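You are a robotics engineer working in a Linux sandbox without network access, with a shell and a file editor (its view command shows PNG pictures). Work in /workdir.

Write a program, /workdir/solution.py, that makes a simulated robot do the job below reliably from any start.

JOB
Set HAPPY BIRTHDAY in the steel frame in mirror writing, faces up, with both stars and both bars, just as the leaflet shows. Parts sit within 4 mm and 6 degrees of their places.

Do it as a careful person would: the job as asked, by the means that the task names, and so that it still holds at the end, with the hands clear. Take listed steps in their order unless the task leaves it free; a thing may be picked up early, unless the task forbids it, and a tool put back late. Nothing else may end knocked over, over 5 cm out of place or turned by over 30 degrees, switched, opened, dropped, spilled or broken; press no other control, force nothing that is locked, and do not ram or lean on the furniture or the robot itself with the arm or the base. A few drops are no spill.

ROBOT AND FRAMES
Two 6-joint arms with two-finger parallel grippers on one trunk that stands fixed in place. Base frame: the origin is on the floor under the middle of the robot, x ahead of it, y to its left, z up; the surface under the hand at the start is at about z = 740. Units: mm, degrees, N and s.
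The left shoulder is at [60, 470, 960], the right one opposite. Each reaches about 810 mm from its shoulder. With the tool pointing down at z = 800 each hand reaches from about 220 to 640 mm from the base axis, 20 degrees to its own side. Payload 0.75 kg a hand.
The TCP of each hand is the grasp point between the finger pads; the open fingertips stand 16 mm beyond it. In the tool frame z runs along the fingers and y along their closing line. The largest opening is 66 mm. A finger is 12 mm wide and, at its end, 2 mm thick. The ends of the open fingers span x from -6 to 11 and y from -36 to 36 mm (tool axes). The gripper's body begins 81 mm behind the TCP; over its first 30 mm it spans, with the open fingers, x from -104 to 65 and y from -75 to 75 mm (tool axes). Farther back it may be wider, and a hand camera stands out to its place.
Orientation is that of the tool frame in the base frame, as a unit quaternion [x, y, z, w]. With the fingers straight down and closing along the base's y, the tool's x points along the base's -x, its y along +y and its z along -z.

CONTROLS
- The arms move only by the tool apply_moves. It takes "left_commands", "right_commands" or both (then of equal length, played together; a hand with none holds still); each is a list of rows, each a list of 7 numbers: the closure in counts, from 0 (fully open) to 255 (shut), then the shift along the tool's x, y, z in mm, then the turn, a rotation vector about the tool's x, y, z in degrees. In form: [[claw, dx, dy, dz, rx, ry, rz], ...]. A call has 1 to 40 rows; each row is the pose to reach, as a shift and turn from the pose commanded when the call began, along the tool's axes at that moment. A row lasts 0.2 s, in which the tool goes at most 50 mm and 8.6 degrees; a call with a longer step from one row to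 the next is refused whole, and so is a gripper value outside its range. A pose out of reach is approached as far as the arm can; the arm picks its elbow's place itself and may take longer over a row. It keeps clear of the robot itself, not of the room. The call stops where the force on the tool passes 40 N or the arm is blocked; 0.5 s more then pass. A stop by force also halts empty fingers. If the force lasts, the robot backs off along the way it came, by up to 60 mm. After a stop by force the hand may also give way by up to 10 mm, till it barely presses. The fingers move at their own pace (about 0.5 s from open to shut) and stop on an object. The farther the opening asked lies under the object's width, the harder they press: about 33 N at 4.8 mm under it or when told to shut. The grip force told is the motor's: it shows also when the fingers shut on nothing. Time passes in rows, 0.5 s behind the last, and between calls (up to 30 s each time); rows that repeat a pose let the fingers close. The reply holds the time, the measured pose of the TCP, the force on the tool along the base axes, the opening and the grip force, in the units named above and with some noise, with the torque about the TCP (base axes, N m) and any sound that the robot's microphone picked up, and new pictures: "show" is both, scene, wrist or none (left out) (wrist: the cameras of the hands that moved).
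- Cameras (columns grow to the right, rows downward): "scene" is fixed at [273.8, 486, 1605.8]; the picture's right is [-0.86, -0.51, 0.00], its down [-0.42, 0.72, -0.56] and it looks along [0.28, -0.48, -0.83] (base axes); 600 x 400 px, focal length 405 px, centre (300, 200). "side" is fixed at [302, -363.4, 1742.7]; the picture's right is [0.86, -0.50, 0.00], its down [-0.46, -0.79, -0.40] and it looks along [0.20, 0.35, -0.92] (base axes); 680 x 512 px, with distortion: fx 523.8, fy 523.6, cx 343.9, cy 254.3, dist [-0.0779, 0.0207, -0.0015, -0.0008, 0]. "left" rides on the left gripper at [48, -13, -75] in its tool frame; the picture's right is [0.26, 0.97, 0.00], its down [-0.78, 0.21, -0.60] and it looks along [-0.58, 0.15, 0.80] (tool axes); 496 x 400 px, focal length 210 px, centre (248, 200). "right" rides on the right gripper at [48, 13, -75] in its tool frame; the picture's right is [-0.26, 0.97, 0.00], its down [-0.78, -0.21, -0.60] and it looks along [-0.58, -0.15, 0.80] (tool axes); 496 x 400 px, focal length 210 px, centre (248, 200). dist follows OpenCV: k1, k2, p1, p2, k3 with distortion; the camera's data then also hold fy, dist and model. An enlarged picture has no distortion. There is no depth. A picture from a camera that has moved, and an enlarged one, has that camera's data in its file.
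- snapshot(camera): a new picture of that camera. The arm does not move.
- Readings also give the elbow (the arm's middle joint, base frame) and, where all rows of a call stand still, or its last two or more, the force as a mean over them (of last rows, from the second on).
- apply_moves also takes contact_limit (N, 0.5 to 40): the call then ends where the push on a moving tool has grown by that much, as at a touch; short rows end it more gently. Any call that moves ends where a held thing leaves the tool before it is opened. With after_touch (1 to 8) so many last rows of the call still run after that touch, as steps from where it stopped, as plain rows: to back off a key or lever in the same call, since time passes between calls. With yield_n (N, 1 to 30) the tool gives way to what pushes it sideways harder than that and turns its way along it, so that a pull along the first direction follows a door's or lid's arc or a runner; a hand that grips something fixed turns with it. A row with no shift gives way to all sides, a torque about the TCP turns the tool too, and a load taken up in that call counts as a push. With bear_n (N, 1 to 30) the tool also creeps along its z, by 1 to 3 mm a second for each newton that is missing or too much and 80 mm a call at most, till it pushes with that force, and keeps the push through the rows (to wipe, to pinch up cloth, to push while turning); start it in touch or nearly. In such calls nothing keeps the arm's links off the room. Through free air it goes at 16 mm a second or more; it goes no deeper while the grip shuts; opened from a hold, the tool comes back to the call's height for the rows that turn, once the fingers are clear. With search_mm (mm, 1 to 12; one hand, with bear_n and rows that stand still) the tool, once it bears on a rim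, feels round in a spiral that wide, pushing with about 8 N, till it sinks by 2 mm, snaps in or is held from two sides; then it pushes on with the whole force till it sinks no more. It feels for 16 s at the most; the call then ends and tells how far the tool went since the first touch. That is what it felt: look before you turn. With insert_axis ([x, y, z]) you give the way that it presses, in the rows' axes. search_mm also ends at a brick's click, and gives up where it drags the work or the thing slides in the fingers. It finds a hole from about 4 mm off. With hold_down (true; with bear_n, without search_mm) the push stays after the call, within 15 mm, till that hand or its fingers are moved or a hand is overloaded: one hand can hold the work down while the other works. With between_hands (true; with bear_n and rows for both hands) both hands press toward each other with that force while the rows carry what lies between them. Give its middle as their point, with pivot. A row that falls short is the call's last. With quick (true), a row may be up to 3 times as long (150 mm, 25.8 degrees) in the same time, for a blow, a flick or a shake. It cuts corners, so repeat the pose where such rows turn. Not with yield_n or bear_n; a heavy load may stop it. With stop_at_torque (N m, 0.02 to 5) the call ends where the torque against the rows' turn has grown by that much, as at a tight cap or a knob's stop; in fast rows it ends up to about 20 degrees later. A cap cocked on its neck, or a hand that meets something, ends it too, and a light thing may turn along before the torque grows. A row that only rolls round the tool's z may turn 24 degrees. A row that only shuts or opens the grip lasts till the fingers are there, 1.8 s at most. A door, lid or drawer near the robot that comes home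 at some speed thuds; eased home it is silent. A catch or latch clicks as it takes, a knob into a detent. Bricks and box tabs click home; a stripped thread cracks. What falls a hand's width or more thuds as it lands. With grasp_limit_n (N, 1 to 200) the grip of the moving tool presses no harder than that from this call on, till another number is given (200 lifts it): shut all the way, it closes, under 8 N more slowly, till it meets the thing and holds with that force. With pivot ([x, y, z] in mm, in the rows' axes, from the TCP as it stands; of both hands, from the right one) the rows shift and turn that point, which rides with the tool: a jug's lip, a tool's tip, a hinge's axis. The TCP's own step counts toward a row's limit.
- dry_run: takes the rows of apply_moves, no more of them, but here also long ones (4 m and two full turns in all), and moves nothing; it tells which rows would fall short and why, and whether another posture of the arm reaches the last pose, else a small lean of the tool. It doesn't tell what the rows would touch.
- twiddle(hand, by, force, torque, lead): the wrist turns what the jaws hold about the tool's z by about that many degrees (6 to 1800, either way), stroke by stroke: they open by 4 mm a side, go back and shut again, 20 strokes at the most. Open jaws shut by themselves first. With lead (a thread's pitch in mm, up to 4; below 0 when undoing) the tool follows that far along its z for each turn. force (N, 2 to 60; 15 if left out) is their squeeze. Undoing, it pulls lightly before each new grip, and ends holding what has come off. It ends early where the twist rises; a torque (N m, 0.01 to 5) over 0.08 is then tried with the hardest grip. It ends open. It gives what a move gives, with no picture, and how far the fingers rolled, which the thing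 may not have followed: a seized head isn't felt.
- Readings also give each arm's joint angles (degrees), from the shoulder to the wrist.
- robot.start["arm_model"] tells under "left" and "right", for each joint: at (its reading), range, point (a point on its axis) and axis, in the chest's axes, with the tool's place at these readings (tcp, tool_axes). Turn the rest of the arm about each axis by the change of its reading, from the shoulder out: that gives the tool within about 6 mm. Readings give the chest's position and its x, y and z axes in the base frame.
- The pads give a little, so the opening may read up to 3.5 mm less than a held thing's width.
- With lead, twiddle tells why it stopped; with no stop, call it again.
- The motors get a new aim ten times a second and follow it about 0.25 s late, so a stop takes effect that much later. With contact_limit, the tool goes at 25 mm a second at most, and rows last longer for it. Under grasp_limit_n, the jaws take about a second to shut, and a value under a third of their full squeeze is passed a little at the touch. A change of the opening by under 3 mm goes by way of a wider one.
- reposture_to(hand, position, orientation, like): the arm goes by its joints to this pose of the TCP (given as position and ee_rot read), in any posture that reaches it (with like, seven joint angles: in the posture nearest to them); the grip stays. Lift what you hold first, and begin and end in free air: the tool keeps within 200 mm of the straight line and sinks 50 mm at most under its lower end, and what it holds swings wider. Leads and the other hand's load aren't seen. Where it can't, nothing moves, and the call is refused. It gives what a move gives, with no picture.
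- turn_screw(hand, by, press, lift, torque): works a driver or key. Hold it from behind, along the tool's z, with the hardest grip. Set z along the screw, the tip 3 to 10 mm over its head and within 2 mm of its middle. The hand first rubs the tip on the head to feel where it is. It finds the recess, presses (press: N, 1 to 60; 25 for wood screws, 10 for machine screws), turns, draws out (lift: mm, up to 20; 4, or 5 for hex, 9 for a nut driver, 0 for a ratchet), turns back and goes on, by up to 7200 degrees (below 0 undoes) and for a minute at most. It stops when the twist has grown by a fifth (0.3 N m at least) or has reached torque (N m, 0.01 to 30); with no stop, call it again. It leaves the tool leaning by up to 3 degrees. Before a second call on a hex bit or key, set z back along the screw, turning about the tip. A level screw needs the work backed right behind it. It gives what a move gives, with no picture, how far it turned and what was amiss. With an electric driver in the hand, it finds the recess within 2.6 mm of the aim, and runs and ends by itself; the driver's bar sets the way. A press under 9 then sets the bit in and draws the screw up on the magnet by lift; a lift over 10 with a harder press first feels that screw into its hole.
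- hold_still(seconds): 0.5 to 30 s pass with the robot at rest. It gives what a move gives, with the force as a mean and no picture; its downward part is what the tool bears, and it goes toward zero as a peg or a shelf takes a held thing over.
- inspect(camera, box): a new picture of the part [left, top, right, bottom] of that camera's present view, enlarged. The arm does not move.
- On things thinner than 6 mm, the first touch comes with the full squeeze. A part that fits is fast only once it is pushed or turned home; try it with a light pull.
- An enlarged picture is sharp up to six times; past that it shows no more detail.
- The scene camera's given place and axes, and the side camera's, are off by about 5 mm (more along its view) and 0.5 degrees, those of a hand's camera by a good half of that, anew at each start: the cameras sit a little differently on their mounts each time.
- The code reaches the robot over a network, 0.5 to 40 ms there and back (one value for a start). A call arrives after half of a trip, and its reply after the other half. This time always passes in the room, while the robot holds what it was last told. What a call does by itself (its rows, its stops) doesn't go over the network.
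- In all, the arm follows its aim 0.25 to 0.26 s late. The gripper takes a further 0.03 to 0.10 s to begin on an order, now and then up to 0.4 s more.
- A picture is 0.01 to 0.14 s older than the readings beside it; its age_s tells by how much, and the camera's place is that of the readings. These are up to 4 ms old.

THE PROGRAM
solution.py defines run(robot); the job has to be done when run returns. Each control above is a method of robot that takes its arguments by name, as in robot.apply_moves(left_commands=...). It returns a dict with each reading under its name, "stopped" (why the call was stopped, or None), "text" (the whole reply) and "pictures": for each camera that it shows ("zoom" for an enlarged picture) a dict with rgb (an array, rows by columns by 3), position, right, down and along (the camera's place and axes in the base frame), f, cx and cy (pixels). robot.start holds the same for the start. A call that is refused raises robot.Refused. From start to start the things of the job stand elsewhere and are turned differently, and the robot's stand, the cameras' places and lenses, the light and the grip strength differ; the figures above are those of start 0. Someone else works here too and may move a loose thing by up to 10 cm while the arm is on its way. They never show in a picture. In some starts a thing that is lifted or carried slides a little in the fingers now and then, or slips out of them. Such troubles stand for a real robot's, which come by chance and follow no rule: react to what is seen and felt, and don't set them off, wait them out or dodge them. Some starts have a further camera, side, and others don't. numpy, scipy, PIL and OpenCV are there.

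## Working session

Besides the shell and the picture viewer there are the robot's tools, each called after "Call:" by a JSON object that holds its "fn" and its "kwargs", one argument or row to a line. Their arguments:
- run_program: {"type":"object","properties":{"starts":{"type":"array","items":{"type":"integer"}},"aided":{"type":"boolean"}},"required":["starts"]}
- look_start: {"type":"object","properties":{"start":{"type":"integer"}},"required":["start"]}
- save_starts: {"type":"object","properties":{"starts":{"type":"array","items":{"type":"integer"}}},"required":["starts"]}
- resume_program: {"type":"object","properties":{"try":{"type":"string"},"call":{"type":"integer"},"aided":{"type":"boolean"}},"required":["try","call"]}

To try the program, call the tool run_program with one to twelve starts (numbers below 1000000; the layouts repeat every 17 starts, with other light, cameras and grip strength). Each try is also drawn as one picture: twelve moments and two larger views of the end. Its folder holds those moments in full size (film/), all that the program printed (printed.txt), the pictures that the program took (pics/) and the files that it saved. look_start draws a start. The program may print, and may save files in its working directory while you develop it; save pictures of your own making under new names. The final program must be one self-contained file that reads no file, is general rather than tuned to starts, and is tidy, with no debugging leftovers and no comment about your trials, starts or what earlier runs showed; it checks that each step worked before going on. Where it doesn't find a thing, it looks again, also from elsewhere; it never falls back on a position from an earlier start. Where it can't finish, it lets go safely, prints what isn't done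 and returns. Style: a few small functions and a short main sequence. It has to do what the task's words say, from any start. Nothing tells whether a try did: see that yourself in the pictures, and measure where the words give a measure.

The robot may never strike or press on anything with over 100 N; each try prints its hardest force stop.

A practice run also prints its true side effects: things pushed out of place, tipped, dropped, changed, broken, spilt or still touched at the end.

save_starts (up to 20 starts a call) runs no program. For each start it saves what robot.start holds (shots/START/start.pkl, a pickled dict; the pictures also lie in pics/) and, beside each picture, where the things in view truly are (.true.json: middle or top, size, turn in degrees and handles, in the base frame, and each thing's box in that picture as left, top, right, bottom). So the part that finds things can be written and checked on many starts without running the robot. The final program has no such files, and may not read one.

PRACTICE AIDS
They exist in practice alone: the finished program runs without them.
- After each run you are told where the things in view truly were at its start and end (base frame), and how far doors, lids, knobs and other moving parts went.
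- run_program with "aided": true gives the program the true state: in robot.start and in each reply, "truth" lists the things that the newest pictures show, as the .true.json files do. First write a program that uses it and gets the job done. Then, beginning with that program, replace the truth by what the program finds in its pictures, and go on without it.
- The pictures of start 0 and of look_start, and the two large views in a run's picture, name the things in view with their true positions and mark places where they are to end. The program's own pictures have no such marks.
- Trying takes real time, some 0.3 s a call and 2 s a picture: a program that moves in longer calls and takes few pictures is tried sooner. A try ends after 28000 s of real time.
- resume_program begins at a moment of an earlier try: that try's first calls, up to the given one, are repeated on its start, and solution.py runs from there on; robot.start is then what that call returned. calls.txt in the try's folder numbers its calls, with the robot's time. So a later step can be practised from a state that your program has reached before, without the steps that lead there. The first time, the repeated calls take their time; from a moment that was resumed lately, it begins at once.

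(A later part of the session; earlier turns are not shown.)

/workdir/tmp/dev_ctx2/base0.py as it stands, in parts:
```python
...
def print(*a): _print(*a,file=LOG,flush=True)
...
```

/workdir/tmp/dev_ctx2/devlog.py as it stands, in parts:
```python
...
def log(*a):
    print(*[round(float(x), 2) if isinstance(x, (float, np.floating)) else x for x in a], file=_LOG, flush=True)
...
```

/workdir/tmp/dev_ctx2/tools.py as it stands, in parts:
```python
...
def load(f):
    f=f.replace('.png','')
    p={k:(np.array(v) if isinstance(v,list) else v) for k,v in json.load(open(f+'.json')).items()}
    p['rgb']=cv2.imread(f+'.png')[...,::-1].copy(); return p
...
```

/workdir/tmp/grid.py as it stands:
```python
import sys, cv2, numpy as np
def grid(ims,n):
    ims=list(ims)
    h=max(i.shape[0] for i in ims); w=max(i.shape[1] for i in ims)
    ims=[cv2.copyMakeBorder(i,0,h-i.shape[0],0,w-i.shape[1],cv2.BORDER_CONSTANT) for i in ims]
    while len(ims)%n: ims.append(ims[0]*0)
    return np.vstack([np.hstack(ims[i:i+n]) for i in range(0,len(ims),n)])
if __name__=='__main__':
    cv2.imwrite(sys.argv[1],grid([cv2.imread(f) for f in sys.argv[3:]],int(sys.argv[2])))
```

Call:
{"fn": "run_program", "kwargs": {
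  "starts": [0,4,7,16,1,2],
  "aided": true
}}

```text
start 0: the program crashed; ended at 295 s after 183 calls; force stops 0; side effects: none; picture: runs/011_start0/film.png
truly, at the start (base frame, mm): steel type frame middle [589.0, -50.0, 751.0], turned -60.0 degrees; star ornament middle [463.0, -283.0, 760.0], turned -83.0 degrees; wood letter h middle [521.0, 166.0, 760.0], turned -94.0 degrees; wood letter a middle [593.0, 301.0, 760.0], turned -94.0 degrees; wood letter p middle [586.0, -267.0, 760.0], turned -83.0 degrees; wood letter p middle [595.0, -336.0, 760.0], turned -83.0 degrees; wood letter y middle [534.0, -344.0, 760.0], turned -83.0 degrees; star ornament middle [472.0, -352.0, 760.0], turned -83.0 degrees; wood letter b middle [582.0, 162.0, 760.0], turned -94.0 degrees; wood letter i middle [464.0, 241.0, 760.0], turned -94.0 degrees; wood letter r middle [604.0, -406.0, 760.0], turned -83.0 degrees; wood letter t middle [525.0, -275.0, 760.0], turned -83.0 degrees; wood letter h middle [469.0, 311.0, 760.0], turned -94.0 degrees; wood letter d middle [531.0, 306.0, 760.0], turned -94.0 degrees; wood letter a middle [588.0, 232.0, 760.0], turned -94.0 degrees; wood letter y middle [542.0, -414.0, 760.0], turned -83.0 degrees
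truly, at the end (base frame, mm): steel type frame middle [302.0, 4.0, 751.0], turned -89.0 degrees; star ornament middle [330.0, 69.0, 761.0], turned -89.0 degrees; wood letter h middle [521.0, 166.0, 760.0], turned -94.0 degrees; wood letter a middle [593.0, 301.0, 760.0], turned -94.0 degrees; wood letter p middle [330.0, 22.0, 761.0], turned -89.0 degrees; wood letter p middle [329.0, 5.0, 761.0], turned -89.0 degrees; wood letter y middle [534.0, -344.0, 760.0], turned -83.0 degrees; star ornament middle [331.0, -60.0, 761.0], turned -89.0 degrees; wood letter b middle [582.0, 162.0, 760.0], turned -94.0 degrees; wood letter i middle [464.0, 241.0, 760.0], turned -94.0 degrees; wood letter r middle [604.0, -406.0, 760.0], turned -83.0 degrees; wood letter t middle [525.0, -275.0, 760.0], turned -83.0 degrees; wood letter h middle [329.0, -36.0, 761.0], turned -90.0 degrees; wood letter d middle [531.0, 306.0, 760.0], turned -94.0 degrees; wood letter a middle [329.0, -14.0, 761.0], turned -89.0 degrees; wood letter y middle [329.0, 43.0, 761.0], turned -89.0 degrees
Not done: the fingers missed the brown
Traceback (most recent call last):
  File "solution.py", line 1080, in run
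    job(bench)
    ~~~^^^^^^^
  File "solution.py", line 1074, in job
    fill(bench, slot)
    ~~~~^^^^^^^^^^^^^
  File "solution.py", line 1053, in fill
    load = pick(bench, hand, part, slot)
  File "solution.py", line 937, in pick
    raise Trouble(f"the fingers missed the {part.kind}")
<run_path>.Trouble: the fingers missed the brown

During handling of the above exception, another exception occurred:

Traceback (most recent call last):
  File "solution.py", line 1084, in run
    for side, hand in bench.hands.items(): show("end", hand.view())  # DEV
                                                       ~~~~~~~~~^^
  File "solution.py", line 593, in view
    self.note(self.robot.snapshot(camera=self.side))
    ~~~~~~~~~^^^^^^^^^^^^^^^^^^^^^^^^^^^^^^^^^^^^^^^
  File "solution.py", line 495, in note
    rotation = Rotation.from_quat(reply[self.side + "_ee_rot"]).as_matrix()
                                  ~~~~~^^^^^^^^^^^^^^^^^^^^^^^
KeyError: 'left_ee_rot'

start 4: the program crashed; ended at 250 s after 152 calls; force stops 0; side effects: type chase is still touched; type h is still touched; picture: runs/011_start4/film.png
truly, at the start (base frame, mm): steel type frame middle [608.0, -59.0, 751.0], turned -120.0 degrees; star ornament middle [462.0, -288.0, 760.0], turned -81.0 degrees; wood letter h middle [540.0, 119.0, 760.0], turned -87.0 degrees; wood letter a middle [594.0, 263.0, 760.0], turned -87.0 degrees; wood letter p middle [585.0, -269.0, 760.0], turned -81.0 degrees; wood letter p middle [595.0, -338.0, 760.0], turned -81.0 degrees; wood letter y middle [534.0, -348.0, 760.0], turned -81.0 degrees; star ornament middle [473.0, -357.0, 760.0], turned -81.0 degrees; wood letter b middle [602.0, 123.0, 760.0], turned -87.0 degrees; wood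 letter i middle [474.0, 186.0, 760.0], turned -87.0 degrees; wood letter r middle [606.0, -407.0, 760.0], turned -81.0 degrees; wood letter t middle [523.0, -278.0, 760.0], turned -81.0 degrees; wood letter h middle [470.0, 256.0, 760.0], turned -87.0 degrees; wood letter d middle [532.0, 259.0, 760.0], turned -87.0 degrees; wood letter a middle [598.0, 193.0, 760.0], turned -87.0 degrees; wood letter y middle [545.0, -417.0, 760.0], turned -81.0 degrees
truly, at the end (base frame, mm): steel type frame middle [303.0, -39.0, 751.0], turned -97.0 degrees; star ornament middle [336.0, 23.0, 761.0], turned -97.0 degrees; wood letter h middle [540.0, 119.0, 760.0], turned -87.0 degrees; wood letter a middle [594.0, 263.0, 760.0], turned -87.0 degrees; wood letter p middle [329.0, -42.0, 761.0], turned -97.0 degrees; wood letter p middle [331.0, -24.0, 761.0], turned -96.0 degrees; wood letter y middle [534.0, -348.0, 760.0], turned -81.0 degrees; star ornament middle [473.0, -357.0, 760.0], turned -81.0 degrees; wood letter b middle [602.0, 123.0, 760.0], turned -87.0 degrees; wood letter i middle [474.0, 186.0, 760.0], turned -87.0 degrees; wood letter r middle [606.0, -407.0, 760.0], turned -81.0 degrees; wood letter t middle [523.0, -278.0, 760.0], turned -81.0 degrees; wood letter h middle [330.0, -88.0, 765.0], turned -97.0 degrees; wood letter d middle [532.0, 259.0, 760.0], turned -87.0 degrees; wood letter a middle [328.0, -63.0, 761.0], turned -97.0 degrees; wood letter y middle [333.0, -3.0, 761.0], turned -96.0 degrees
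Not done: the H does not go in
Traceback (most recent call last):
  File "solution.py", line 1080, in run
    job(bench)
    ~~~^^^^^^^
  File "solution.py", line 1074, in job
    fill(bench, slot)
    ~~~~^^^^^^^^^^^^^
  File "solution.py", line 1055, in fill
    part = load.release()
  File "solution.py", line 892, in release
    raise Trouble(f"the {self.kind} does not go in")
<run_path>.Trouble: the H does not go in

During handling of the above exception, another exception occurred:

Traceback (most recent call last):
  File "solution.py", line 1084, in run
    for side, hand in bench.hands.items(): show("end", hand.view())  # DEV
                                                       ~~~~~~~~~^^
  File "solution.py", line 593, in view
    self.note(self.robot.snapshot(camera=self.side))
    ~~~~~~~~~^^^^^^^^^^^^^^^^^^^^^^^^^^^^^^^^^^^^^^^
  File "solution.py", line 495, in note
    rotation = Rotation.from_quat(reply[self.side + "_ee_rot"]).as_matrix()
                                  ~~~~~^^^^^^^^^^^^^^^^^^^^^^^
KeyError: 'left_ee_rot'

start 7: the program crashed; ended at 304 s after 186 calls; force stops 2, the hardest at 40 N; side effects: type reglet is still touched; type y is still touched; picture: runs/011_start7/film.png
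truly, at the start (base frame, mm): steel type frame middle [616.0, -41.0, 751.0], turned -68.0 degrees; star ornament middle [459.0, -263.0, 760.0], turned -89.0 degrees; wood letter h middle [531.0, 165.0, 760.0], turned -90.0 degrees; wood letter a middle [594.0, 305.0, 760.0], turned -90.0 degrees; wood letter p middle [583.0, -260.0, 760.0], turned -89.0 degrees; wood letter p middle [585.0, -330.0, 760.0], turned -89.0 degrees; wood letter y middle [523.0, -331.0, 760.0], turned -89.0 degrees; star ornament middle [461.0, -333.0, 760.0], turned -89.0 degrees; wood letter b middle [593.0, 165.0, 760.0], turned -90.0 degrees; wood letter i middle [470.0, 236.0, 760.0], turned -90.0 degrees; wood letter r middle [586.0, -400.0, 760.0], turned -89.0 degrees; wood letter t middle [521.0, -261.0, 760.0], turned -89.0 degrees; wood letter h middle [470.0, 306.0, 760.0], turned -90.0 degrees; wood letter d middle [532.0, 305.0, 760.0], turned -90.0 degrees; wood letter a middle [594.0, 235.0, 760.0], turned -90.0 degrees; wood letter y middle [524.0, -401.0, 760.0], turned -89.0 degrees
truly, at the end (base frame, mm): steel type frame middle [310.0, -24.0, 751.0], turned -97.0 degrees; star ornament middle [345.0, 37.0, 761.0], turned -97.0 degrees; wood letter h middle [531.0, 165.0, 760.0], turned -90.0 degrees; wood letter a middle [594.0, 305.0, 760.0], turned -90.0 degrees; wood letter p middle [338.0, -10.0, 761.0], turned -97.0 degrees; wood letter p middle [339.0, -27.0, 761.0], turned -97.0 degrees; wood letter y middle [337.0, 12.0, 761.0], turned -98.0 degrees; star ornament middle [330.0, -91.0, 761.0], turned -97.0 degrees; wood letter b middle [593.0, 165.0, 760.0], turned -90.0 degrees; wood letter i middle [470.0, 236.0, 760.0], turned -90.0 degrees;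 wood letter r middle [586.0, -400.0, 760.0], turned -89.0 degrees; wood letter t middle [521.0, -261.0, 760.0], turned -89.0 degrees; wood letter h middle [337.0, -68.0, 761.0], turned -97.0 degrees; wood letter d middle [532.0, 305.0, 760.0], turned -90.0 degrees; wood letter a middle [336.0, -46.0, 761.0], turned -97.0 degrees; wood letter y middle [524.0, -401.0, 760.0], turned -89.0 degrees
Not done: the brown does not go in
Traceback (most recent call last):
  File "solution.py", line 1080, in run
    job(bench)
    ~~~^^^^^^^
  File "solution.py", line 1074, in job
    fill(bench, slot)
    ~~~~^^^^^^^^^^^^^
  File "solution.py", line 1055, in fill
    part = load.release()
  File "solution.py", line 892, in release
    raise Trouble(f"the {self.kind} does not go in")
<run_path>.Trouble: the brown does not go in

During handling of the above exception, another exception occurred:

Traceback (most recent call last):
  File "solution.py", line 1084, in run
    for side, hand in bench.hands.items(): show("end", hand.view())  # DEV
                                                       ~~~~~~~~~^^
  File "solution.py", line 593, in view
    self.note(self.robot.snapshot(camera=self.side))
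    ~~~~~~~~~^^^^^^^^^^^^^^^^^^^^^^^^^^^^^^^^^^^^^^^
  File "solution.py", line 495, in note
    rotation = Rotation.from_quat(reply[self.side + "_ee_rot"]).as_matrix()
                                  ~~~~~^^^^^^^^^^^^^^^^^^^^^^^
KeyError: 'left_ee_rot'

start 16: the program crashed; ended at 548 s after 357 calls; force stops 1, the hardest at 40 N; side effects: none; picture: runs/011_start16/film.png
truly, at the start (base frame, mm): steel type frame middle [603.0, -57.0, 751.0], turned -80.0 degrees; star ornament middle [468.0, -227.0, 760.0], turned -92.0 degrees; wood letter h middle [539.0, 152.0, 760.0], turned -90.0 degrees; wood letter a middle [602.0, 292.0, 760.0], turned -90.0 degrees; wood letter p middle [592.0, -232.0, 760.0], turned -92.0 degrees; wood letter p middle [589.0, -302.0, 760.0], turned -92.0 degrees; wood letter y middle [527.0, -299.0, 760.0], turned -92.0 degrees; star ornament middle [465.0, -297.0, 760.0], turned -92.0 degrees; wood letter b middle [601.0, 152.0, 760.0], turned -90.0 degrees; wood letter i middle [478.0, 222.0, 760.0], turned -90.0 degrees; wood letter r middle [586.0, -372.0, 760.0], turned -92.0 degrees; wood letter t middle [530.0, -229.0, 760.0], turned -92.0 degrees; wood letter h middle [478.0, 292.0, 760.0], turned -90.0 degrees; wood letter d middle [540.0, 292.0, 760.0], turned -90.0 degrees; wood letter a middle [602.0, 222.0, 760.0], turned -90.0 degrees; wood letter y middle [524.0, -369.0, 760.0], turned -92.0 degrees
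truly, at the end (base frame, mm): steel type frame middle [318.0, -32.0, 751.0], turned -98.0 degrees; star ornament middle [359.0, 28.0, 761.0], turned -98.0 degrees; wood letter h middle [294.0, -27.0, 761.0], turned -98.0 degrees; wood letter a middle [348.0, -55.0, 761.0], turned -98.0 degrees; wood letter p middle [353.0, -19.0, 761.0], turned -98.0 degrees; wood letter p middle [350.0, -36.0, 761.0], turned -98.0 degrees; wood letter y middle [307.0, 36.0, 761.0], turned -98.0 degrees; star ornament middle [342.0, -101.0, 761.0], turned -98.0 degrees; wood letter b middle [284.0, -98.0, 761.0], turned -98.0 degrees; wood letter i middle [293.0, -83.0, 761.0], turned -98.0 degrees; wood letter r middle [295.0, -66.0, 761.0], turned -98.0 degrees; wood letter t middle [296.0, -47.0, 761.0], turned -98.0 degrees; wood letter h middle [345.0, -76.0, 761.0], turned -98.0 degrees; wood letter d middle [301.0, -8.0, 761.0], turned -98.0 degrees; wood letter a middle [302.0, 13.0, 761.0], turned -98.0 degrees; wood letter y middle [355.0, 2.0, 761.0], turned -98.0 degrees
Not done: the blue is not where it was
Traceback (most recent call last):
  File "solution.py", line 1080, in run
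    job(bench)
    ~~~^^^^^^^
  File "solution.py", line 1074, in job
    fill(bench, slot)
    ~~~~^^^^^^^^^^^^^
  File "solution.py", line 1053, in fill
    load = pick(bench, hand, part, slot)
  File "solution.py", line 928, in pick
    raise Trouble(f"the {part.kind} is not where it was")
<run_path>.Trouble: the blue is not where it was

During handling of the above exception, another exception occurred:

Traceback (most recent call last):
  File "solution.py", line 1084, in run
    for side, hand in bench.hands.items(): show("end", hand.view())  # DEV
                                                       ~~~~~~~~~^^
  File "solution.py", line 593, in view
    self.note(self.robot.snapshot(camera=self.side))
    ~~~~~~~~~^^^^^^^^^^^^^^^^^^^^^^^^^^^^^^^^^^^^^^^
  File "solution.py", line 495, in note
    rotation = Rotation.from_quat(reply[self.side + "_ee_rot"]).as_matrix()
                                  ~~~~~^^^^^^^^^^^^^^^^^^^^^^^
KeyError: 'left_ee_rot'

start 1: the program crashed; ended at 293 s after 179 calls; force stops 0; side effects: type reglet is still touched; type y is still touched; picture: runs/011_start1/film.png
truly, at the start (base frame, mm): steel type frame middle [575.0, -39.0, 751.0], turned -110.0 degrees; star ornament middle [477.0, -255.0, 760.0], turned -102.0 degrees; wood letter h middle [533.0, 161.0, 760.0], turned -87.0 degrees; wood letter a middle [589.0, 304.0, 760.0], turned -87.0 degrees; wood letter p middle [598.0, -281.0, 760.0], turned -102.0 degrees; wood letter p middle [583.0, -350.0, 760.0], turned -102.0 degrees; wood letter y middle [523.0, -337.0, 760.0], turned -102.0 degrees; star ornament middle [462.0, -324.0, 760.0], turned -102.0 degrees; wood letter b middle [595.0, 164.0, 760.0], turned -87.0 degrees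; wood letter i middle [468.0, 228.0, 760.0], turned -87.0 degrees; wood letter r middle [569.0, -418.0, 760.0], turned -102.0 degrees; wood letter t middle [537.0, -268.0, 760.0], turned -102.0 degrees; wood letter h middle [465.0, 298.0, 760.0], turned -87.0 degrees; wood letter d middle [527.0, 301.0, 760.0], turned -87.0 degrees; wood letter a middle [592.0, 234.0, 760.0], turned -87.0 degrees; wood letter y middle [508.0, -405.0, 760.0], turned -102.0 degrees
truly, at the end (base frame, mm): steel type frame middle [310.0, -22.0, 751.0], turned -98.0 degrees; star ornament middle [343.0, 39.0, 761.0], turned -99.0 degrees; wood letter h middle [533.0, 161.0, 760.0], turned -87.0 degrees; wood letter a middle [589.0, 304.0, 760.0], turned -87.0 degrees; wood letter p middle [338.0, -8.0, 761.0], turned -98.0 degrees; wood letter p middle [334.0, -26.0, 761.0], turned -98.0 degrees; wood letter y middle [338.0, 13.0, 761.0], turned -99.0 degrees; star ornament middle [328.0, -90.0, 761.0], turned -98.0 degrees; wood letter b middle [595.0, 164.0, 760.0], turned -87.0 degrees; wood letter i middle [468.0, 228.0, 760.0], turned -87.0 degrees; wood letter r middle [569.0, -418.0, 760.0], turned -102.0 degrees; wood letter t middle [537.0, -268.0, 760.0], turned -102.0 degrees; wood letter h middle [335.0, -66.0, 761.0], turned -98.0 degrees; wood letter d middle [527.0, 301.0, 760.0], turned -87.0 degrees; wood letter a middle [334.0, -45.0, 761.0], turned -98.0 degrees; wood letter y middle [508.0, -405.0, 760.0], turned -102.0 degrees
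Not done: the brown does not go in
Traceback (most recent call last):
  File "solution.py", line 1080, in run
    job(bench)
    ~~~^^^^^^^
  File "solution.py", line 1074, in job
    fill(bench, slot)
    ~~~~^^^^^^^^^^^^^
  File "solution.py", line 1055, in fill
    part = load.release()
  File "solution.py", line 892, in release
    raise Trouble(f"the {self.kind} does not go in")
<run_path>.Trouble: the brown does not go in

During handling of the above exception, another exception occurred:

Traceback (most recent call last):
  File "solution.py", line 1084, in run
    for side, hand in bench.hands.items(): show("end", hand.view())  # DEV
                                                       ~~~~~~~~~^^
  File "solution.py", line 593, in view
    self.note(self.robot.snapshot(camera=self.side))
    ~~~~~~~~~^^^^^^^^^^^^^^^^^^^^^^^^^^^^^^^^^^^^^^^
  File "solution.py", line 495, in note
    rotation = Rotation.from_quat(reply[self.side + "_ee_rot"]).as_matrix()
                                  ~~~~~^^^^^^^^^^^^^^^^^^^^^^^
KeyError: 'left_ee_rot'

start 2: the program crashed; ended at 550 s after 351 calls; force stops 1, the hardest at 40 N; side effects: none; picture: runs/011_start2/film.png
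truly, at the start (base frame, mm): steel type frame middle [601.0, -66.0, 751.0], turned -104.0 degrees; star ornament middle [477.0, -275.0, 760.0], turned -88.0 degrees; wood letter h middle [530.0, 153.0, 760.0], turned -87.0 degrees; wood letter a middle [585.0, 296.0, 760.0], turned -87.0 degrees; wood letter p middle [601.0, -270.0, 760.0], turned -88.0 degrees; wood letter p middle [604.0, -340.0, 760.0], turned -88.0 degrees; wood letter y middle [542.0, -342.0, 760.0], turned -88.0 degrees; star ornament middle [480.0, -345.0, 760.0], turned -88.0 degrees; wood letter b middle [592.0, 156.0, 760.0], turned -87.0 degrees; wood letter i middle [464.0, 220.0, 760.0], turned -87.0 degrees; wood letter r middle [606.0, -410.0, 760.0], turned -88.0 degrees; wood letter t middle [539.0, -272.0, 760.0], turned -88.0 degrees; wood letter h middle [461.0, 290.0, 760.0], turned -87.0 degrees; wood letter d middle [523.0, 293.0, 760.0], turned -87.0 degrees; wood letter a middle [588.0, 226.0, 760.0], turned -87.0 degrees; wood letter y middle [544.0, -412.0, 760.0], turned -88.0 degrees
truly, at the end (base frame, mm): steel type frame middle [315.0, -28.0, 751.0], turned -97.0 degrees; star ornament middle [354.0, 32.0, 761.0], turned -97.0 degrees; wood letter h middle [296.0, -24.0, 761.0], turned -97.0 degrees; wood letter a middle [301.0, 16.0, 761.0], turned -96.0 degrees; wood letter p middle [349.0, -14.0, 761.0], turned -97.0 degrees; wood letter p middle [347.0, -32.0, 761.0], turned -97.0 degrees; wood letter y middle [351.0, 7.0, 761.0], turned -97.0 degrees; star ornament middle [339.0, -96.0, 761.0], turned -97.0 degrees; wood letter b middle [288.0, -95.0, 761.0], turned -97.0 degrees; wood letter i middle [290.0, -80.0, 761.0], turned -97.0 degrees; wood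 letter r middle [289.0, -63.0, 761.0], turned -97.0 degrees; wood letter t middle [292.0, -43.0, 761.0], turned -97.0 degrees; wood letter h middle [342.0, -72.0, 761.0], turned -97.0 degrees; wood letter d middle [299.0, -4.0, 761.0], turned -96.0 degrees; wood letter a middle [345.0, -51.0, 761.0], turned -97.0 degrees; wood letter y middle [300.0, 40.0, 761.0], turned -96.0 degrees
Not done: the blue is not where it was
Traceback (most recent call last):
  File "solution.py", line 1080, in run
    job(bench)
    ~~~^^^^^^^
  File "solution.py", line 1074, in job
    fill(bench, slot)
    ~~~~^^^^^^^^^^^^^
  File "solution.py", line 1053, in fill
    load = pick(bench, hand, part, slot)
  File "solution.py", line 928, in pick
    raise Trouble(f"the {part.kind} is not where it was")
<run_path>.Trouble: the blue is not where it was

During handling of the above exception, another exception occurred:

Traceback (most recent call last):
  File "solution.py", line 1084, in run
    for side, hand in bench.hands.items(): show("end", hand.view())  # DEV
                                                       ~~~~~~~~~^^
  File "solution.py", line 593, in view
    self.note(self.robot.snapshot(camera=self.side))
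    ~~~~~~~~~^^^^^^^^^^^^^^^^^^^^^^^^^^^^^^^^^^^^^^^
  File "solution.py", line 495, in note
    rotation = Rotation.from_quat(reply[self.side + "_ee_rot"]).as_matrix()
                                  ~~~~~^^^^^^^^^^^^^^^^^^^^^^^
KeyError: 'left_ee_rot'
```

```bash
cd /workdir; cat > tmp/l.sh <<'E'
#!/bin/bash
# l.sh run start [from-pattern] [n]
f=/workdir/runs/$1_start$2/log.txt
grep -v -e ' miss ' -e '\[ v[0-9]' -e ' read ' -e 'settled' -e ' align ' -e ' measure ' $f | sed 's/  */ /g; s/\[ /[/g' | cut -c1-${W:-190}
E
chmod +x tmp/l.sh; for s in 0 7 1 16 2; do echo == $s; tmp/l.sh 011 $s | grep -e brown -e blue -e STOPPED -e pushed | grep -v REVIEW; done
```

```text
== 0
 bar blue [27.65 74.15 -0. 0. 0. -0.11] 0.34 0.77
 bar brown [-0.16 94.1 -0. 0. 0. 0.04] 0.81 0.98
 bar blue [0.37 93.97 0. 0. 0. 0.07] 0.9 0.87
gripped brown 0.0 [-3.13 -0. 27.35] t 295.1
TROUBLE the fingers missed the brown
== 7
 bar brown [-0.15 94.04 0. 0. 0. 0.05] 0.91 1.0
 bar blue [27.64 73.95 0. 0. 0. -0.03] 0.33 0.76
 bar blue [0.66 94.01 0. 0. 0. -0.04] 0.9 0.81
 STOPPED stopped in row 1 (right hand): the force on the tool passed its limit at 40 N (the readings are from after the stop); the commanded pose is now the measured one
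gripped brown 17.2 [-0.22 -0. -1.69] t 286.5
 hover brown [-3.24 -3.55 48.03 0.81 -0.43 -0.81] TRUE r p [-0.56 29.15 -0.5 ] 0.0 0 F [-3.1 6.1 0.7] w 17.2
 lowered brown [-5.43 -4.98 14.64 -0.07 0.1 -0.04] TRUE r p [-18.3 25.96 -0.5 ] 0.0 0 F [0.1 0.3 1.3] w 17.2
 slid brown [-5.81 -6.05 9.49 -0.08 5.24 0.11] TRUE r p [-18.3 25.96 -0.5 ] 0.0 0 F [-3. 6.6 1.3] w 16.9
 slid brown [1.45 -5.01 8.45 -0.19 5.8 0.09] TRUE r p [-0.56 29.15 -0.5 ] 0.0 0 F [-3. 10. 2.] w 16.9
 slid brown [2.62 -4.6 7.48 0.15 0.27 -0.49] TRUE r p [-0.56 29.15 -0.5 ] 0.0 0 F [-2.5 8.8 13.4] w 16.8
 slid brown [2.88 -3.32 7.05 0.14 0.11 -0.33] TRUE r p [-0.56 29.15 -0.5 ] 0.0 0 F [-10.4 24.1 23.8] w 16.8
 STOPPED stopped in row 3 (left hand): the force on the tool passed its limit at 40 N (the readings are from after the stop); the commanded pose is now the measured one
 slid brown [2.6 -3.06 7.24 0.05 0.35 -0.35] TRUE r p [-0.56 29.15 -0.5 ] 0.0 0 F [-1.1 1.7 4.9] w 16.9
 slid brown [2.87 -2.9 7.29 0.47 -0.61 -0.69] TRUE r p [-0.56 29.15 -0.5 ] 0.0 0 F [-1.2 3.6 16.1] w 16.8
TROUBLE the brown does not go in
== 1
 bar brown [-0.38 94.15 0. 0. 0. 0.26] 0.88 1.0
 bar blue [28.23 74.11 0. 0. 0. 0.02] 0.29 0.7
 bar blue [0.63 94.07 0. 0. 0. 0.08] 0.85 0.85
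gripped brown 17.1 [0.14 -0. 0. ] t 276.3
 hover brown [-11.03 -2.78 41.17 1.16 0.62 -0.69] TRUE r p [-18.19 21.68 -0.5 ] 0.0 0 F [-4. 6.6 0.7] w 17.1
 lowered brown [-4.26 -4.69 16.15 0.16 -0.11 -0.1 ] TRUE r p [-0.37 24.18 -0.5 ] 0.0 0 F [-3.4 5.8 1.1] w 17.1
 slid brown [-6.23 -4.2 9.77 -0.03 5.25 -0.21] TRUE r p [-18.19 21.68 -0.5 ] 0.0 0 F [-4.3 6.2 1.7] w 17.1
 slid brown [1.09 -3.91 8.23 -0.17 5.65 -0.15] TRUE r p [-0.37 24.18 -0.5 ] 0.0 0 F [-3.8 9.3 1.4] w 17.1
 slid brown [3.1 -3.67 6.12 0.38 0.22 -0.65] TRUE r p [-0.37 24.18 -0.5 ] 0.0 0 F [-1.6 4.5 11. ] w 17.0
 slid brown [3.11 -2.95 5.25 0.36 0.38 -0.65] TRUE r p [-0.37 24.18 -0.5 ] 0.0 0 F [-9.2 20.7 19.9] w 17.0
 slid brown [3.41 -2.15 4.49 0.37 0.54 -0.81] TRUE r p [0.62 24.32 -0.5 ] 0.0 0 F [-10.1 25.1 22.9] w 17.0
 slid brown [3.2 -2.41 4.94 0.82 -0.31 -0.51] TRUE r p [0.62 24.32 -0.5 ] 0.0 0 F [2.7 -5.1 3.9] w 17.1
TROUBLE the brown does not go in
== 16
 bar brown [-0.29 94.07 0. 0. 0. 0.15] 0.79 1.0
 bar blue [27.93 73.84 0. 0. 0. 0.07] 0.38 0.77
 bar blue [0.63 94.13 0. 0. 0. 0.05] 0.85 0.81
 STOPPED stopped in row 1 (right hand): the force on the tool passed its limit at 40 N (the readings are from after the stop); the commanded pose is now the measured one
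gripped brown 16.9 [-1.01 -0. 0.52] t 288.8
 hover brown [-5.05 -12.03 34.32 -0.54 0.22 -0.43] TRUE r p [-1.36 24.04 -0.5 ] 0.0 0 F [-2.7 6.5 0.3] w 16.9
 lowered brown [-4.3 -4.88 15.23 0. -0.13 -0.01] TRUE r p [-1.36 24.04 -0.5 ] 0.0 0 F [-0.8 -0.7 2.9] w 16.9
 slid brown [-6.61 -5.76 9.42 0.18 5.11 -0.1 ] TRUE r p [-1.36 24.04 -0.5 ] 0.0 0 F [-3.5 6.8 1.3] w 16.9
 slid brown [1.83 -6.85 9.58 0.1 5.19 -0.11] TRUE r p [-1.36 24.04 -0.5 ] 0.0 0 F [-3.5 8.5 1.3] w 16.9
 slid brown [2.88 -5.28 0.39 0.5 0.24 -0.27] TRUE r p [-1.36 24.04 -0.5 ] 0.0 0 F [2. -2.4 4. ] w 16.9
 slid brown [2.88 -5.34 0.66 0.8 -0.47 -0.15] TRUE r p [-1.36 24.04 -0.5 ] 0.0 0 F [3.2 -7.3 1.1] w 16.9
pushed [1.05 -3.54 6.67 179.29 -14.4 -0.4 ]
TROUBLE the blue is not where it was
== 2
 bar brown [-0.31 94.1 0. 0. 0. 0.17] 0.89 1.0
 bar blue [27.52 74.03 0. 0. 0. -0.11] 0.33 0.72
 bar blue [0.47 94.02 0. 0. 0. 0.01] 0.91 0.81
 STOPPED stopped in row 3 (left hand): the force on the tool passed its limit at 40 N (the readings are from after the stop); the commanded pose is now the measured one
gripped brown 17.1 [-0.25 0. 2.58] t 286.1
 hover brown [-11.25 -5.36 28.33 0.59 1.72 -0.06] TRUE r p [-18.67 28.94 -0.5 ] 1.0 0 F [-2.1 3.3 0.9] w 17.1
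 lowered brown [-3.88 -5.34 13.47 -0.18 -0.05 -0.38] TRUE r p [-0.56 29.15 -0.5 ] 1.0 0 F [-1. 1. 2.2] w 17.1
 slid brown [-6.19 -3.27 9.56 0.06 5.46 -0. ] TRUE r p [-0.56 29.15 -0.5 ] 1.0 0 F [-3.7 7.5 0.7] w 17.1
 slid brown [1.92 -3.37 9.35 0.13 5.7 0. ] TRUE r p [-0.56 29.15 -0.5 ] 1.0 0 F [-3.8 9.2 2.4] w 17.1
 slid brown [1.56 0.82 2.89 0.31 0.56 0.08] TRUE r p [-0.56 29.15 -0.5 ] 1.0 0 F [-0.4 1.8 6.2] w 16.8
 slid brown [1.38 -0.3 1.3 0.3 -0.08 0.41] TRUE r p [-0.56 29.15 -0.5 ] 1.0 0 F [4. -5.5 -0.5] w 16.8
pushed [-0.03 -2.95 6.71 178.99 -14.75 -0.04]
TROUBLE the blue is not where it was
```

```bash
cd /workdir && W=330 tmp/l.sh 011 16 | grep -e REVIEW | tail -11; echo; tmp/l.sh 011 4 | tail -9;  grep -h -e 'measure blue' runs/011_start{2,16}/log.txt; ls runs/011_start16/*blue* runs/011_start0/*brown*
```

```text
REVIEW *(0.1 -6.9 0) Y(0.5 -8.0 1) P(0.8 -7.8 0) P(0.9 -8.6 0) A(4.5 -8.2 0) H(5.7 -6.0 -1) unseen [] t 244.2
REVIEW *(0.2 -6.8 0) Y(0.3 -7.8 -0) P(0.4 -7.4 -0) P(0.4 -8.0 -0) A(0.4 -7.5 0) H(1.1 -5.1 -1) *(1.5 -1.5 0) unseen [] t 276.1
REVIEW *(0.2 -0.3 0) Y(0.7 -0.2 0) P(0.9 -0.1 -0) P(1.0 -0.1 -0) A(1.0 -0.1 0) H(1.1 -0.1 0) *(1.6 -0.8 -0) brown(-0.5 -0.2 0) unseen [] t 316.2
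REVIEW *(0.4 -0.3 0) Y(1.0 -0.3 -0) P(1.3 -0.2 -0) P(1.5 -0.3 -0) A(1.5 -0.3 -0) H(1.5 -0.4 -0) *(1.7 -0.7 0) brown(-0.5 -0.4 -0) B(-0.3 -14.7 0) unseen [] t 341.1
REVIEW *(0.4 -0.2 0) Y(1.0 -0.2 -0) P(1.3 -0.1 -0) P(1.5 -0.1 -0) A(1.5 -0.1 -0) H(1.7 -0.3 -1) *(1.5 -0.7 -0) brown(-0.4 -0.3 0) B(-0.2 -14.6 0) I(0.2 -7.8 0) unseen [] t 367.6
REVIEW *(0.5 -0.8 0) Y(0.6 -0.3 -0) P(0.8 -0.2 -0) P(1.0 -0.2 0) A(1.0 -0.2 0) H(1.2 -0.3 -0) *(1.7 -0.5 -0) brown(-0.3 -0.4 -0) B(-0.4 -14.3 0) I(-0.1 -8.0 0) R(-3.7 -8.4 -0) unseen [] t 400.8
REVIEW *(0.2 -0.7 0) Y(0.5 -0.1 -0) P(0.6 -0.0 -0) P(0.9 -0.1 -0) A(0.9 -0.0 0) H(1.1 -0.1 -0) *(1.7 -0.3 -0) brown(-0.3 -0.3 -0) B(-0.2 -14.4 0) I(-0.1 -7.9 -0) R(-1.1 -7.8 -4) T(-4.5 -9.4 -0) unseen [] t 427.5
REVIEW *(0.2 -0.2 0) Y(0.5 -0.2 -0) P(0.7 -0.1 -0) P(0.9 -0.2 -0) A(1.1 -0.1 -0) H(1.2 -0.2 -0) *(1.8 -0.6 0) brown(-0.6 -0.3 0) B(-0.0 -14.6 0) I(-0.2 -7.8 -0) R(-0.1 -7.6 -1) T(-0.4 -9.5 0) H(-0.5 -14.1 0) unseen [] t 452.7
REVIEW *(0.3 -0.3 0) Y(0.7 -0.1 -0) P(0.9 -0.1 -0) P(1.1 -0.2 -0) A(1.3 -0.1 0) H(1.2 -0.5 -0) *(1.7 -0.7 -0) brown(-0.5 -0.3 0) B(-0.2 -14.6 0) I(-0.2 -7.9 0) R(0.2 -7.6 -0) T(-0.1 -9.5 0) H(-0.2 -14.3 1) D(-2.6 -9.0 0) unseen [] t 480.9
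REVIEW *(0.2 -0.2 0) Y(0.6 -0.2 -0) P(0.9 -0.1 -0) P(1.1 -0.1 -0) A(1.4 -0.1 0) H(1.4 -0.2 -0) *(2.0 -0.6 -0) brown(-0.8 -0.3 -0) B(0.1 -14.6 0) I(0.1 -7.8 0) R(0.1 -7.7 -0) T(-0.1 -9.6 0) H(-0.2 -14.3 1) D(-2.3 -8.9 0) A(-2.8 -11.0 1) unseen [] t 507.3
REVIEW *(0.1 -0.6 0) Y(0.3 -0.4 -0) P(0.5 -0.2 -0) P(0.8 -0.2 0) A(1.0 -0.2 0) H(1.1 -0.3 -0) *(1.8 -0.4 -0) brown(-0.6 -0.7 -1) B(-0.3 -14.4 0) I(-0.1 -8.1 0) R(-0.1 -7.9 -0) T(-0.4 -9.9 -0) H(-0.5 -14.8 -0) D(-0.5 -9.6 -0) A(-0.4 -11.7 0) Y(-1.7 -10.3 -0) unseen [] t 542.1

 slid A [21.08 30.16 1.05 0.18 -0.23 -0.19] TRUE r a [20.65 28.73 -0.5 ] 0.0 2 F [-1.3 -0.5 6.8] w 24.1
REVIEW *(-0.4 -7.3 0) Y(-0.3 -7.1 0) P(0.0 -6.8 1) P(0.5 -6.8 -0) A(2.7 -5.4 -1) unseen [] t 227.8
gripped H 24.2 [0.39 0. -0.34] t 235.8
 hover H [44.68 23.63 37.98 1.78 3.44 0.24] TRUE r h [46.32 24.83 37.5 ] 1.0 2 F [-5.4 9.4 0.9] w 24.2
 lowered H [46.17 26.12 5.02 -0.08 0.18 -0.46] TRUE r h [47.07 26.94 3.5 ] 0.0 2 F [1.1 -1. -2.5] w 24.2
 slid H [44.65 31.85 4.97 0.43 -0.87 0.15] TRUE r h [45.34 32.77 3.5 ] 0.0 3 F [2.9 -6.2 7.2] w 24.2
 slid H [44.65 31.85 4.97 0.43 -0.87 0.15] TRUE r h [45.34 32.77 3.5 ] 0.0 3 F [0.7 -4.3 7.1] w 24.2
 slid H [44.72 32.06 4.97 0.43 -0.87 0.15] TRUE r h [45.34 32.77 3.5 ] 0.0 3 F [1. -3. 6.5] w 24.2
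TROUBLE the H does not go in
  measure blue [ 1.4   0.01  0.    0.    0.   -0.18] 0.62 
  measure blue [ 1.81  0.42  0.    0.    0.   -0.18] 0.62 
  measure blue [-0.    0.03  0.    0.    0.    2.59] 0.11 
  measure blue [ 1.17 -0.02  0.    0.    0.   -0.2 ] 0.59 
  measure blue [ 1.58  0.39  0.    0.    0.   -0.2 ] 0.59 
  measure blue [-0.05 -2.09  0.    0.    0.   -1.39] 0.09 
runs/011_start0/v002_brown.jpg
runs/011_start0/v039_brown.jpg
runs/011_start16/v002_blue.jpg
runs/011_start16/v003_blue.jpg
runs/011_start16/v130_blue.jpg
runs/011_start16/v131_blue.jpg
runs/011_start16/v132_blue.jpg
```

```bash
cd /workdir && for s in 7 16 2; do echo == $s; tmp/l.sh 011 $s | grep -B4 -A1 -m1 STOPPED | cut -c1-150; done; echo; tail -14 runs/011_start0/log.txt | cut -c1-170; python3 tmp/grid.py tmp/a.png 3 runs/011_start16/v130_blue.jpg runs/011_start16/v003_blue.jpg runs/011_start0/v039_brown.jpg
```

```text
== 7
gripped Y 24.0 [-0.07 0. -0.31] t 122.2
 hover Y [-33.81 30.46 47.73 0.82 -1.11 -0.18] TRUE r y [-34.04 31.08 45.5 ] -1.0 1 F [-3.9 -7.1 1. ] w 24.0
 lowered Y [-34.45 27.24 5.04 -0.38 -0.18 -0.23] TRUE r y [-34.67 27.98 2.5 ] -1.0 1 F [0.3 0.3 1.9] w 24.0
 slid Y [-37.38 29.52 1.84 -0.11 -0.25 -0.11] TRUE r y [-37.89 29.6 -0.5 ] -1.0 1 F [-7.6 -10.7 9.8] w 24.0
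 STOPPED stopped in row 1 (right hand): the force on the tool passed its limit at 40 N (the readings are from after the stop); the commanded pose is n
REVIEW *(0.1 -7.9 0) Y(1.8 -12.8 -0) unseen [] t 137.8
== 16
gripped * 24.4 [-0.45 0. -0.14] t 99.0
 hover * [-61.15 23.85 40.87 -0.02 -0.2 0.86] TRUE ent [-61.89 23.62 40.5 ] 1.0 1 F [-2.8 -5.6 0.9] w 24.4
 lowered * [-59.55 27. 6.16 -0.21 -0.32 0.07] TRUE ent [-60.47 27.86 5.5 ] 0.0 1 F [-4.3 -5.6 1.9] w 24.4
 slid * [-64.25 29.96 0.57 -0.3 -0.24 0.08] TRUE ent [-64.84 30.27 0.5 ] 0.0 1 F [-9.3 -14.8 8.6] w 24.4
 STOPPED stopped in row 1 (right hand): the force on the tool passed its limit at 40 N (the readings are from after the stop); the commanded pose is n
REVIEW *(0.4 -6.5 0) unseen [] t 112.8
== 2
 slid * [62.72 28.92 13.04 0.12 -0.15 -0.01] TRUE ent [62.83 29.88 12.5 ] 0.0 1 F [-0.6 -4.1 0.9] w 24.2
 slid * [62.6 27.45 -0.37 0.17 -0.22 -0.35] TRUE ent [62.95 28.89 -0.5 ] 0.0 1 F [-1.6 -3.8 7.5] w 24.2
 slid * [63.69 29.75 0.38 0.16 0.1 -0.18] TRUE ent [63.7 30.99 -0.5 ] 0.0 1 F [0. 2.4 -0.8] w 24.2
REVIEW *(0.2 -4.0 0) Y(0.6 -5.2 -0) P(0.8 -4.2 -0) P(0.7 -3.7 0) A(0.5 -2.9 0) H(0.5 -0.6 -0) *(0.8 -4.3 0) unseen [] t 269.4
 STOPPED stopped in row 3 (left hand): the force on the tool passed its limit at 40 N (the readings are from after the stop); the commanded pose is no
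gripped brown 17.1 [-0.25 0. 2.58] t 286.1

     right miss [ 1.1   3.17 -0.38  0.86  0.63 -0.17] dq [-0.06  0.64 -0.58  1.03  0.5  -0.32] way [-1. -1.  1. -1.  1. -1.] t 280.8
     left miss [-21.95   4.86  -5.57   1.44   6.2    0.6 ] dq [-0.04 -4.11  9.13 -0.1   1.12 -0.97] way [-1.  1. -1.  1. -1.  1.] t 284.8
  align left left case [-0.28  6.46  0.73  1.56 -1.59  0.35] 0.98
  measure brown [ 0.96  0.04 -0.    0.    0.    0.02] 1.0 
   [ v039_brown ]
     left miss [-11.04   2.36  25.92   0.69   2.48   0.13] dq [-0.07 -7.2   9.41  0.05  0.29 -0.29] way [-1.  1. -1. -1.  1.  1.] t 286.8
     left miss [-13.04   2.96  17.99   0.73   2.79   0.1 ] dq [-0.05 -7.81 12.15 -0.06 -1.45  0.26] way [ 1.  1. -1. -1.  1.  1.] t 288.4
     left miss [-14.56   3.57  25.02   0.88   3.39  -0.31] dq [-0.01 -7.38  9.92 -0.03  1.    0.02] way [ 1.  1. -1.  1.  1. -1.] t 289.7
     left miss [-11.53   3.88  22.42   1.03   2.47   0.08] dq [-0.04 -7.65 10.92  0.34 -0.64  0.04] way [ 1.  1. -1.  1.  1. -1.] t 291.2
     left miss [-12.09   2.91  23.22   0.62   2.72   0.13] dq [-0.   -7.53 10.6  -0.11 -0.31 -0.04] way [ 1.  1. -1. -1.  1. -1.] t 292.6
     left miss [-13.78   3.42  27.52   0.71   3.25  -0.15] dq [ 0.03 -7.42  9.56 -0.14  1.19 -0.15] way [ 1.  1. -1.  1.  1. -1.] t 293.9
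   settled 4 [ 14.93  -3.51 -27.35  -0.7   -3.26   0.04]
gripped brown 0.0 [-3.13 -0.   27.35] t 295.1
TROUBLE the fingers missed the brown
```

View /workdir/tmp/a.png

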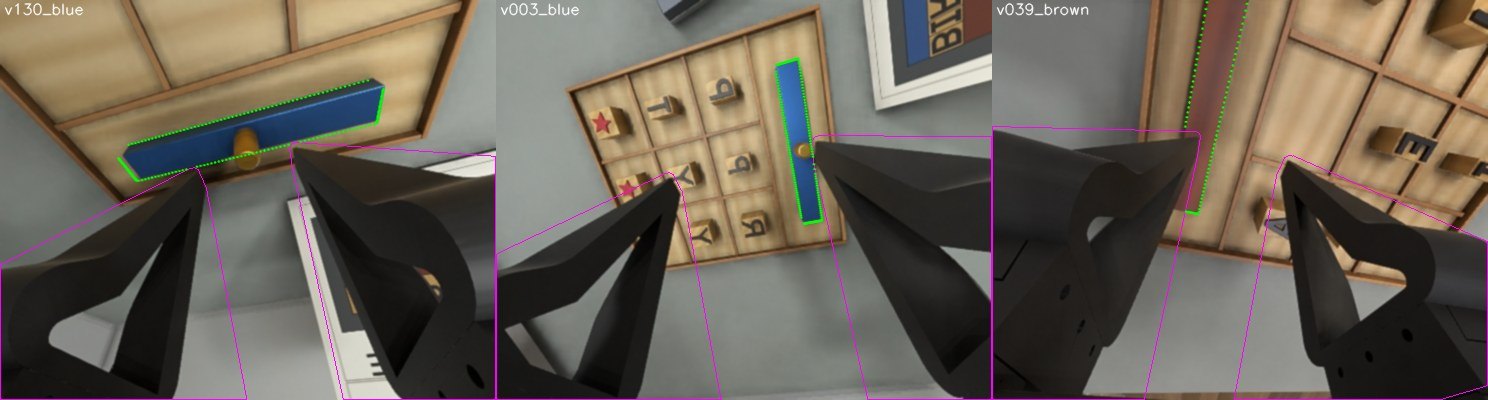

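```bash
cd /workdir && cat > tmp/mv.py <<'E'
import pickle,sys,numpy as np
np.set_printoptions(precision=1, suppress=True, linewidth=200)
f,t0,t1=sys.argv[1],float(sys.argv[2]),float(sys.argv[3])
with open(f'runs/{f}/moves.pkl','rb') as h:
    while True:
        try: side,q,aim,cmd,way,n,t=pickle.load(h)
        except EOFError: break
        if t0<=t<=t1: print(side,t,'q',q,'aim',aim,'cmd',cmd,n)
E
python3 tmp/mv.py 011_start0 281 290; echo;  python3 tmp/mv.py 011_start2 272 287; echo; python3 tmp/mv.py 011_start7 277 287;  grep -B9 -A3 STOPPED runs/011_start2/log.txt | cut -c1-150; python3 - <<'E'
import pickle
s=pickle.load(open('/workdir/shots/0/start.pkl','rb'))
print([ (j['range']) for j in s['arm_model']['left']['joints']] if 'joints' in s['arm_model']['left'] else s['arm_model']['left'])
E
```

```text
left 284.8 q [ -14.5   70.9  -69.6  -15.5   88.5 -104.3] aim [ -14.4   75.   -78.7  -15.4   87.3 -103.4] cmd [ -14.8   69.5  -67.   -14.7   87.  -103.6] 10
left 286.8 q [ -15.2   71.2  -69.3  -15.7   84.4 -102.6] aim [ -15.1   78.4  -78.7  -15.7   84.1 -102.4] cmd [ -15.4   69.5  -67.   -15.2   83.2 -102. ] 4
left 288.4 q [ -15.2   70.5  -66.5  -15.8   82.6 -102.1] aim [ -15.1   78.4  -78.7  -15.8   84.1 -102.4] cmd [ -14.9   69.5  -67.   -15.2   83.  -101.8] 2
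left 289.7 q [ -15.1   71.   -68.8  -15.8   85.1 -102.3] aim [ -15.1   78.4  -78.7  -15.8   84.1 -102.4] cmd [ -14.8   69.5  -67.   -15.    84.  -102.2] 2

right 272.7 q [12.7  7.  25.  21.6 56.9 90.9] aim [13.1  7.2 25.6 20.3 56.1 91.7] cmd [12.9  6.5 24.8 20.7 56.7 91.7] 10
left 276.3 q [ -16.1   63.7  -54.2  -12.7   72.1 -107.4] aim [ -15.8   62.8  -54.   -12.6   71.7 -106.7] cmd [ -16.2   63.   -53.5  -12.3   71.3 -106.9] 10
left 278.1 q [ -16.7   66.4  -59.2  -13.    69.9 -107.7] aim [ -16.7   67.6  -57.   -12.8   69.4 -107.7] cmd [ -16.9   67.2  -57.   -12.4   68.7 -107.6] 3
left 279.5 q [ -16.7   67.1  -55.3  -12.8   69.2 -107.8] aim [ -16.7   67.6  -57.   -12.8   69.4 -107.7] cmd [ -16.9   68.1  -54.7  -12.1   68.3 -107.6] 2
left 280.7 q [ -16.7   66.3  -58.6  -12.9   70.4 -107.5] aim [ -16.7   67.6  -57.   -12.8   69.4 -107.7] cmd [ -16.9   68.4  -56.7  -12.1   68.6 -107.2] 1
left 282.0 q [ -16.8   67.1  -55.1  -12.7   67.9 -107.6] aim [ -16.7   67.6  -57.   -12.8   69.4 -107.7] cmd [ -16.9   69.3  -54.8  -12.1   67.8 -107.6] 2
left 284.9 q [ -16.7   67.   -56.3  -12.8   68.8 -107.2] aim [ -16.7   67.6  -57.   -12.8   69.4 -107.7] cmd [ -16.4   68.2  -56.6  -12.7   69.3 -107.5] 2

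left 277.9 q [ -15.7   62.2  -51.3  -10.4   68.9 -103.8] aim [ -15.7   61.7  -51.8  -10.2   69.  -103.7] cmd [ -15.9   61.7  -51.4   -9.5   68.7 -103.8] 10
left 280.0 q [ -16.8   66.3  -54.5  -10.    66.6 -105.5] aim [ -16.7   65.8  -53.2  -10.2   65.8 -105.4] cmd [ -16.9   65.5  -53.8   -9.2   65.6 -105.7] 3
left 281.1 q [ -16.7   66.2  -54.4  -10.1   66.4 -105.6] aim [ -16.7   65.8  -53.2  -10.2   65.8 -105.4] cmd [ -16.3   64.   -52.2   -9.6   65.  -105.3] 1
left 282.1 q [ -16.7   66.   -52.9  -10.1   65.5 -105.6] aim [ -16.7   65.8  -53.2  -10.2   65.8 -105.4] cmd [ -16.3   63.8  -51.3   -9.7   64.6 -105.2] 1
left 283.2 q [ -16.7   66.   -52.9  -10.4   65.5 -105.5] aim [ -16.7   65.8  -53.2  -10.2   65.8 -105.4] cmd [ -16.3   63.7  -52.2   -9.8   65.1 -105. ] 1
left 284.4 q [ -16.7   65.9  -52.8  -10.3   65.8 -105.5] aim [ -16.7   65.8  -53.2  -10.2   65.8 -105.4] cmd [ -16.2   63.6  -52.4   -9.5   65.3 -105. ] 1
left 285.4 q [ -16.7   65.9  -53.1  -10.3   65.8 -105.5] aim [ -16.7   65.8  -53.2  -10.2   65.8 -105.4] cmd [ -16.3   63.5  -52.6   -9.5   65.3 -104.9] 1
     right miss [ 1.9   1.77  4.41  1.2   0.01 -0.08] dq [-0.42 -0.11 -0.56  1.28  0.71 -0.86] way [-1. -1. -1. -1.  1. -1.] t 272.7
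     left miss [-3.98 -2.05 -9.07  0.17  1.27  0.38] dq [-0.26  0.93 -0.21 -0.05  0.4  -0.74] way [-1.  1.  1. -1. -1.  1.] t 276.3
  align left left case [-2.96  8.44 -5.86 -0.43  3.07 -0.21] 0.99
  measure brown [ 1.45  0.43  0.    0.    0.   -0.13] 1.0 
   [ v044_brown ]
     left miss [10.75 -3.48 26.16 -1.04 -2.76 -0.01] dq [ 0.04 -1.2  -2.22 -0.19  0.48 -0.02] way [-1.  1. -1. -1. -1. -1.] t 278.1
     left miss [-5.19  1.33 -4.45  0.28  1.08  0.18] dq [-0.02 -0.47  1.7  -0.02 -0.15 -0.17] way [-1.  1.  1.  1. -1. -1.] t 279.5
     left miss [ 7.09 -2.32 23.03 -0.62 -1.9  -0.35] dq [ 0.02 -1.28 -1.62 -0.05  0.96  0.18] way [-1.  1. -1.  1.  1.  1.] t 280.7
     left miss [-1.49 -0.03 -4.47  0.11 -0.16  0.17] dq [-0.11 -0.5   1.87  0.08 -1.52  0.04] way [-1.  1.  1.  1. -1. -1.] t 282.0
  STOPPED stopped in row 3 (left hand): the force on the tool passed its limit at 40 N (the readings are from after the stop); the commanded pose is n
     left miss [ 1.08  0.43  2.53 -0.01 -0.55 -0.26] dq [ 0.04 -0.54  0.65  0.05 -0.56  0.42] way [ 1.  1.  1.  1. -1.  1.] t 284.9
   settled 4 [-1.11 -0.34 -2.58  0.05  0.54  0.25]
gripped brown 17.1 [-0.25  0.    2.58] t 286.1
{'at': [50.83, 11.71, 0.0, 75.17, -0.01, 94.4, 50.69], 'range': [[-175.0, 175.0], [-104.0, 70.0], [0.0, 0.0], [2.0, 178.0], [-175.0, 175.0], [-105.0, 126.0], [-175.0, 175.0]], 'point': [[60.0, 470.0, -48.0], [60.0, 470.0, 0.0], [60.0, 470.0, 0.0], [135.3, 377.6, 281.7], [261.4, 222.8, 292.6], [324.5, 145.4, 298.0], [323.0, 147.2, 193.3]], 'axis': [[0.0, 0.0, -1.0], [0.7753, 0.6316, 0.0], [0.0, 0.0, 0.0], [0.7753, 0.6316, 0.0], [-0.6307, 0.7741, -0.0546], [0.7753, 0.6316, 0.0002], [0.0139, -0.0173, 0.9998]], 'slides': [False, False, False, False, False, False, False], 'tcp': [321.8, 148.8, 98.3], 'tool_axes': [[-0.9999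, 0.0015, 0.0131], [0.0018, 0.9999, 0.0173], [-0.0131, 0.0173, -0.9998]]}
```

```bash
cd /workdir && python3 - <<'E'
import cv2,glob
import numpy as np
f=sorted(glob.glob('runs/011_start16/pics/*_right.png'))[-1]
a=cv2.imread(f)[50:210,100:400]; b=cv2.imread('runs/011_start16/v131_blue.jpg')[50:210,100:400]
cv2.imwrite('tmp/a.png',np.vstack([cv2.resize(x,None,fx=3,fy=3,interpolation=cv2.INTER_CUBIC) for x in (a,b)]))
print(f)
E
grep -A3 -B3 'measure blue' runs/011_start16/log.txt | grep align
```

```text
runs/011_start16/pics/402_right.png
  align right right case [-1.85 -4.63 -6.79  2.79  2.14  0.5 ] 1.0
```

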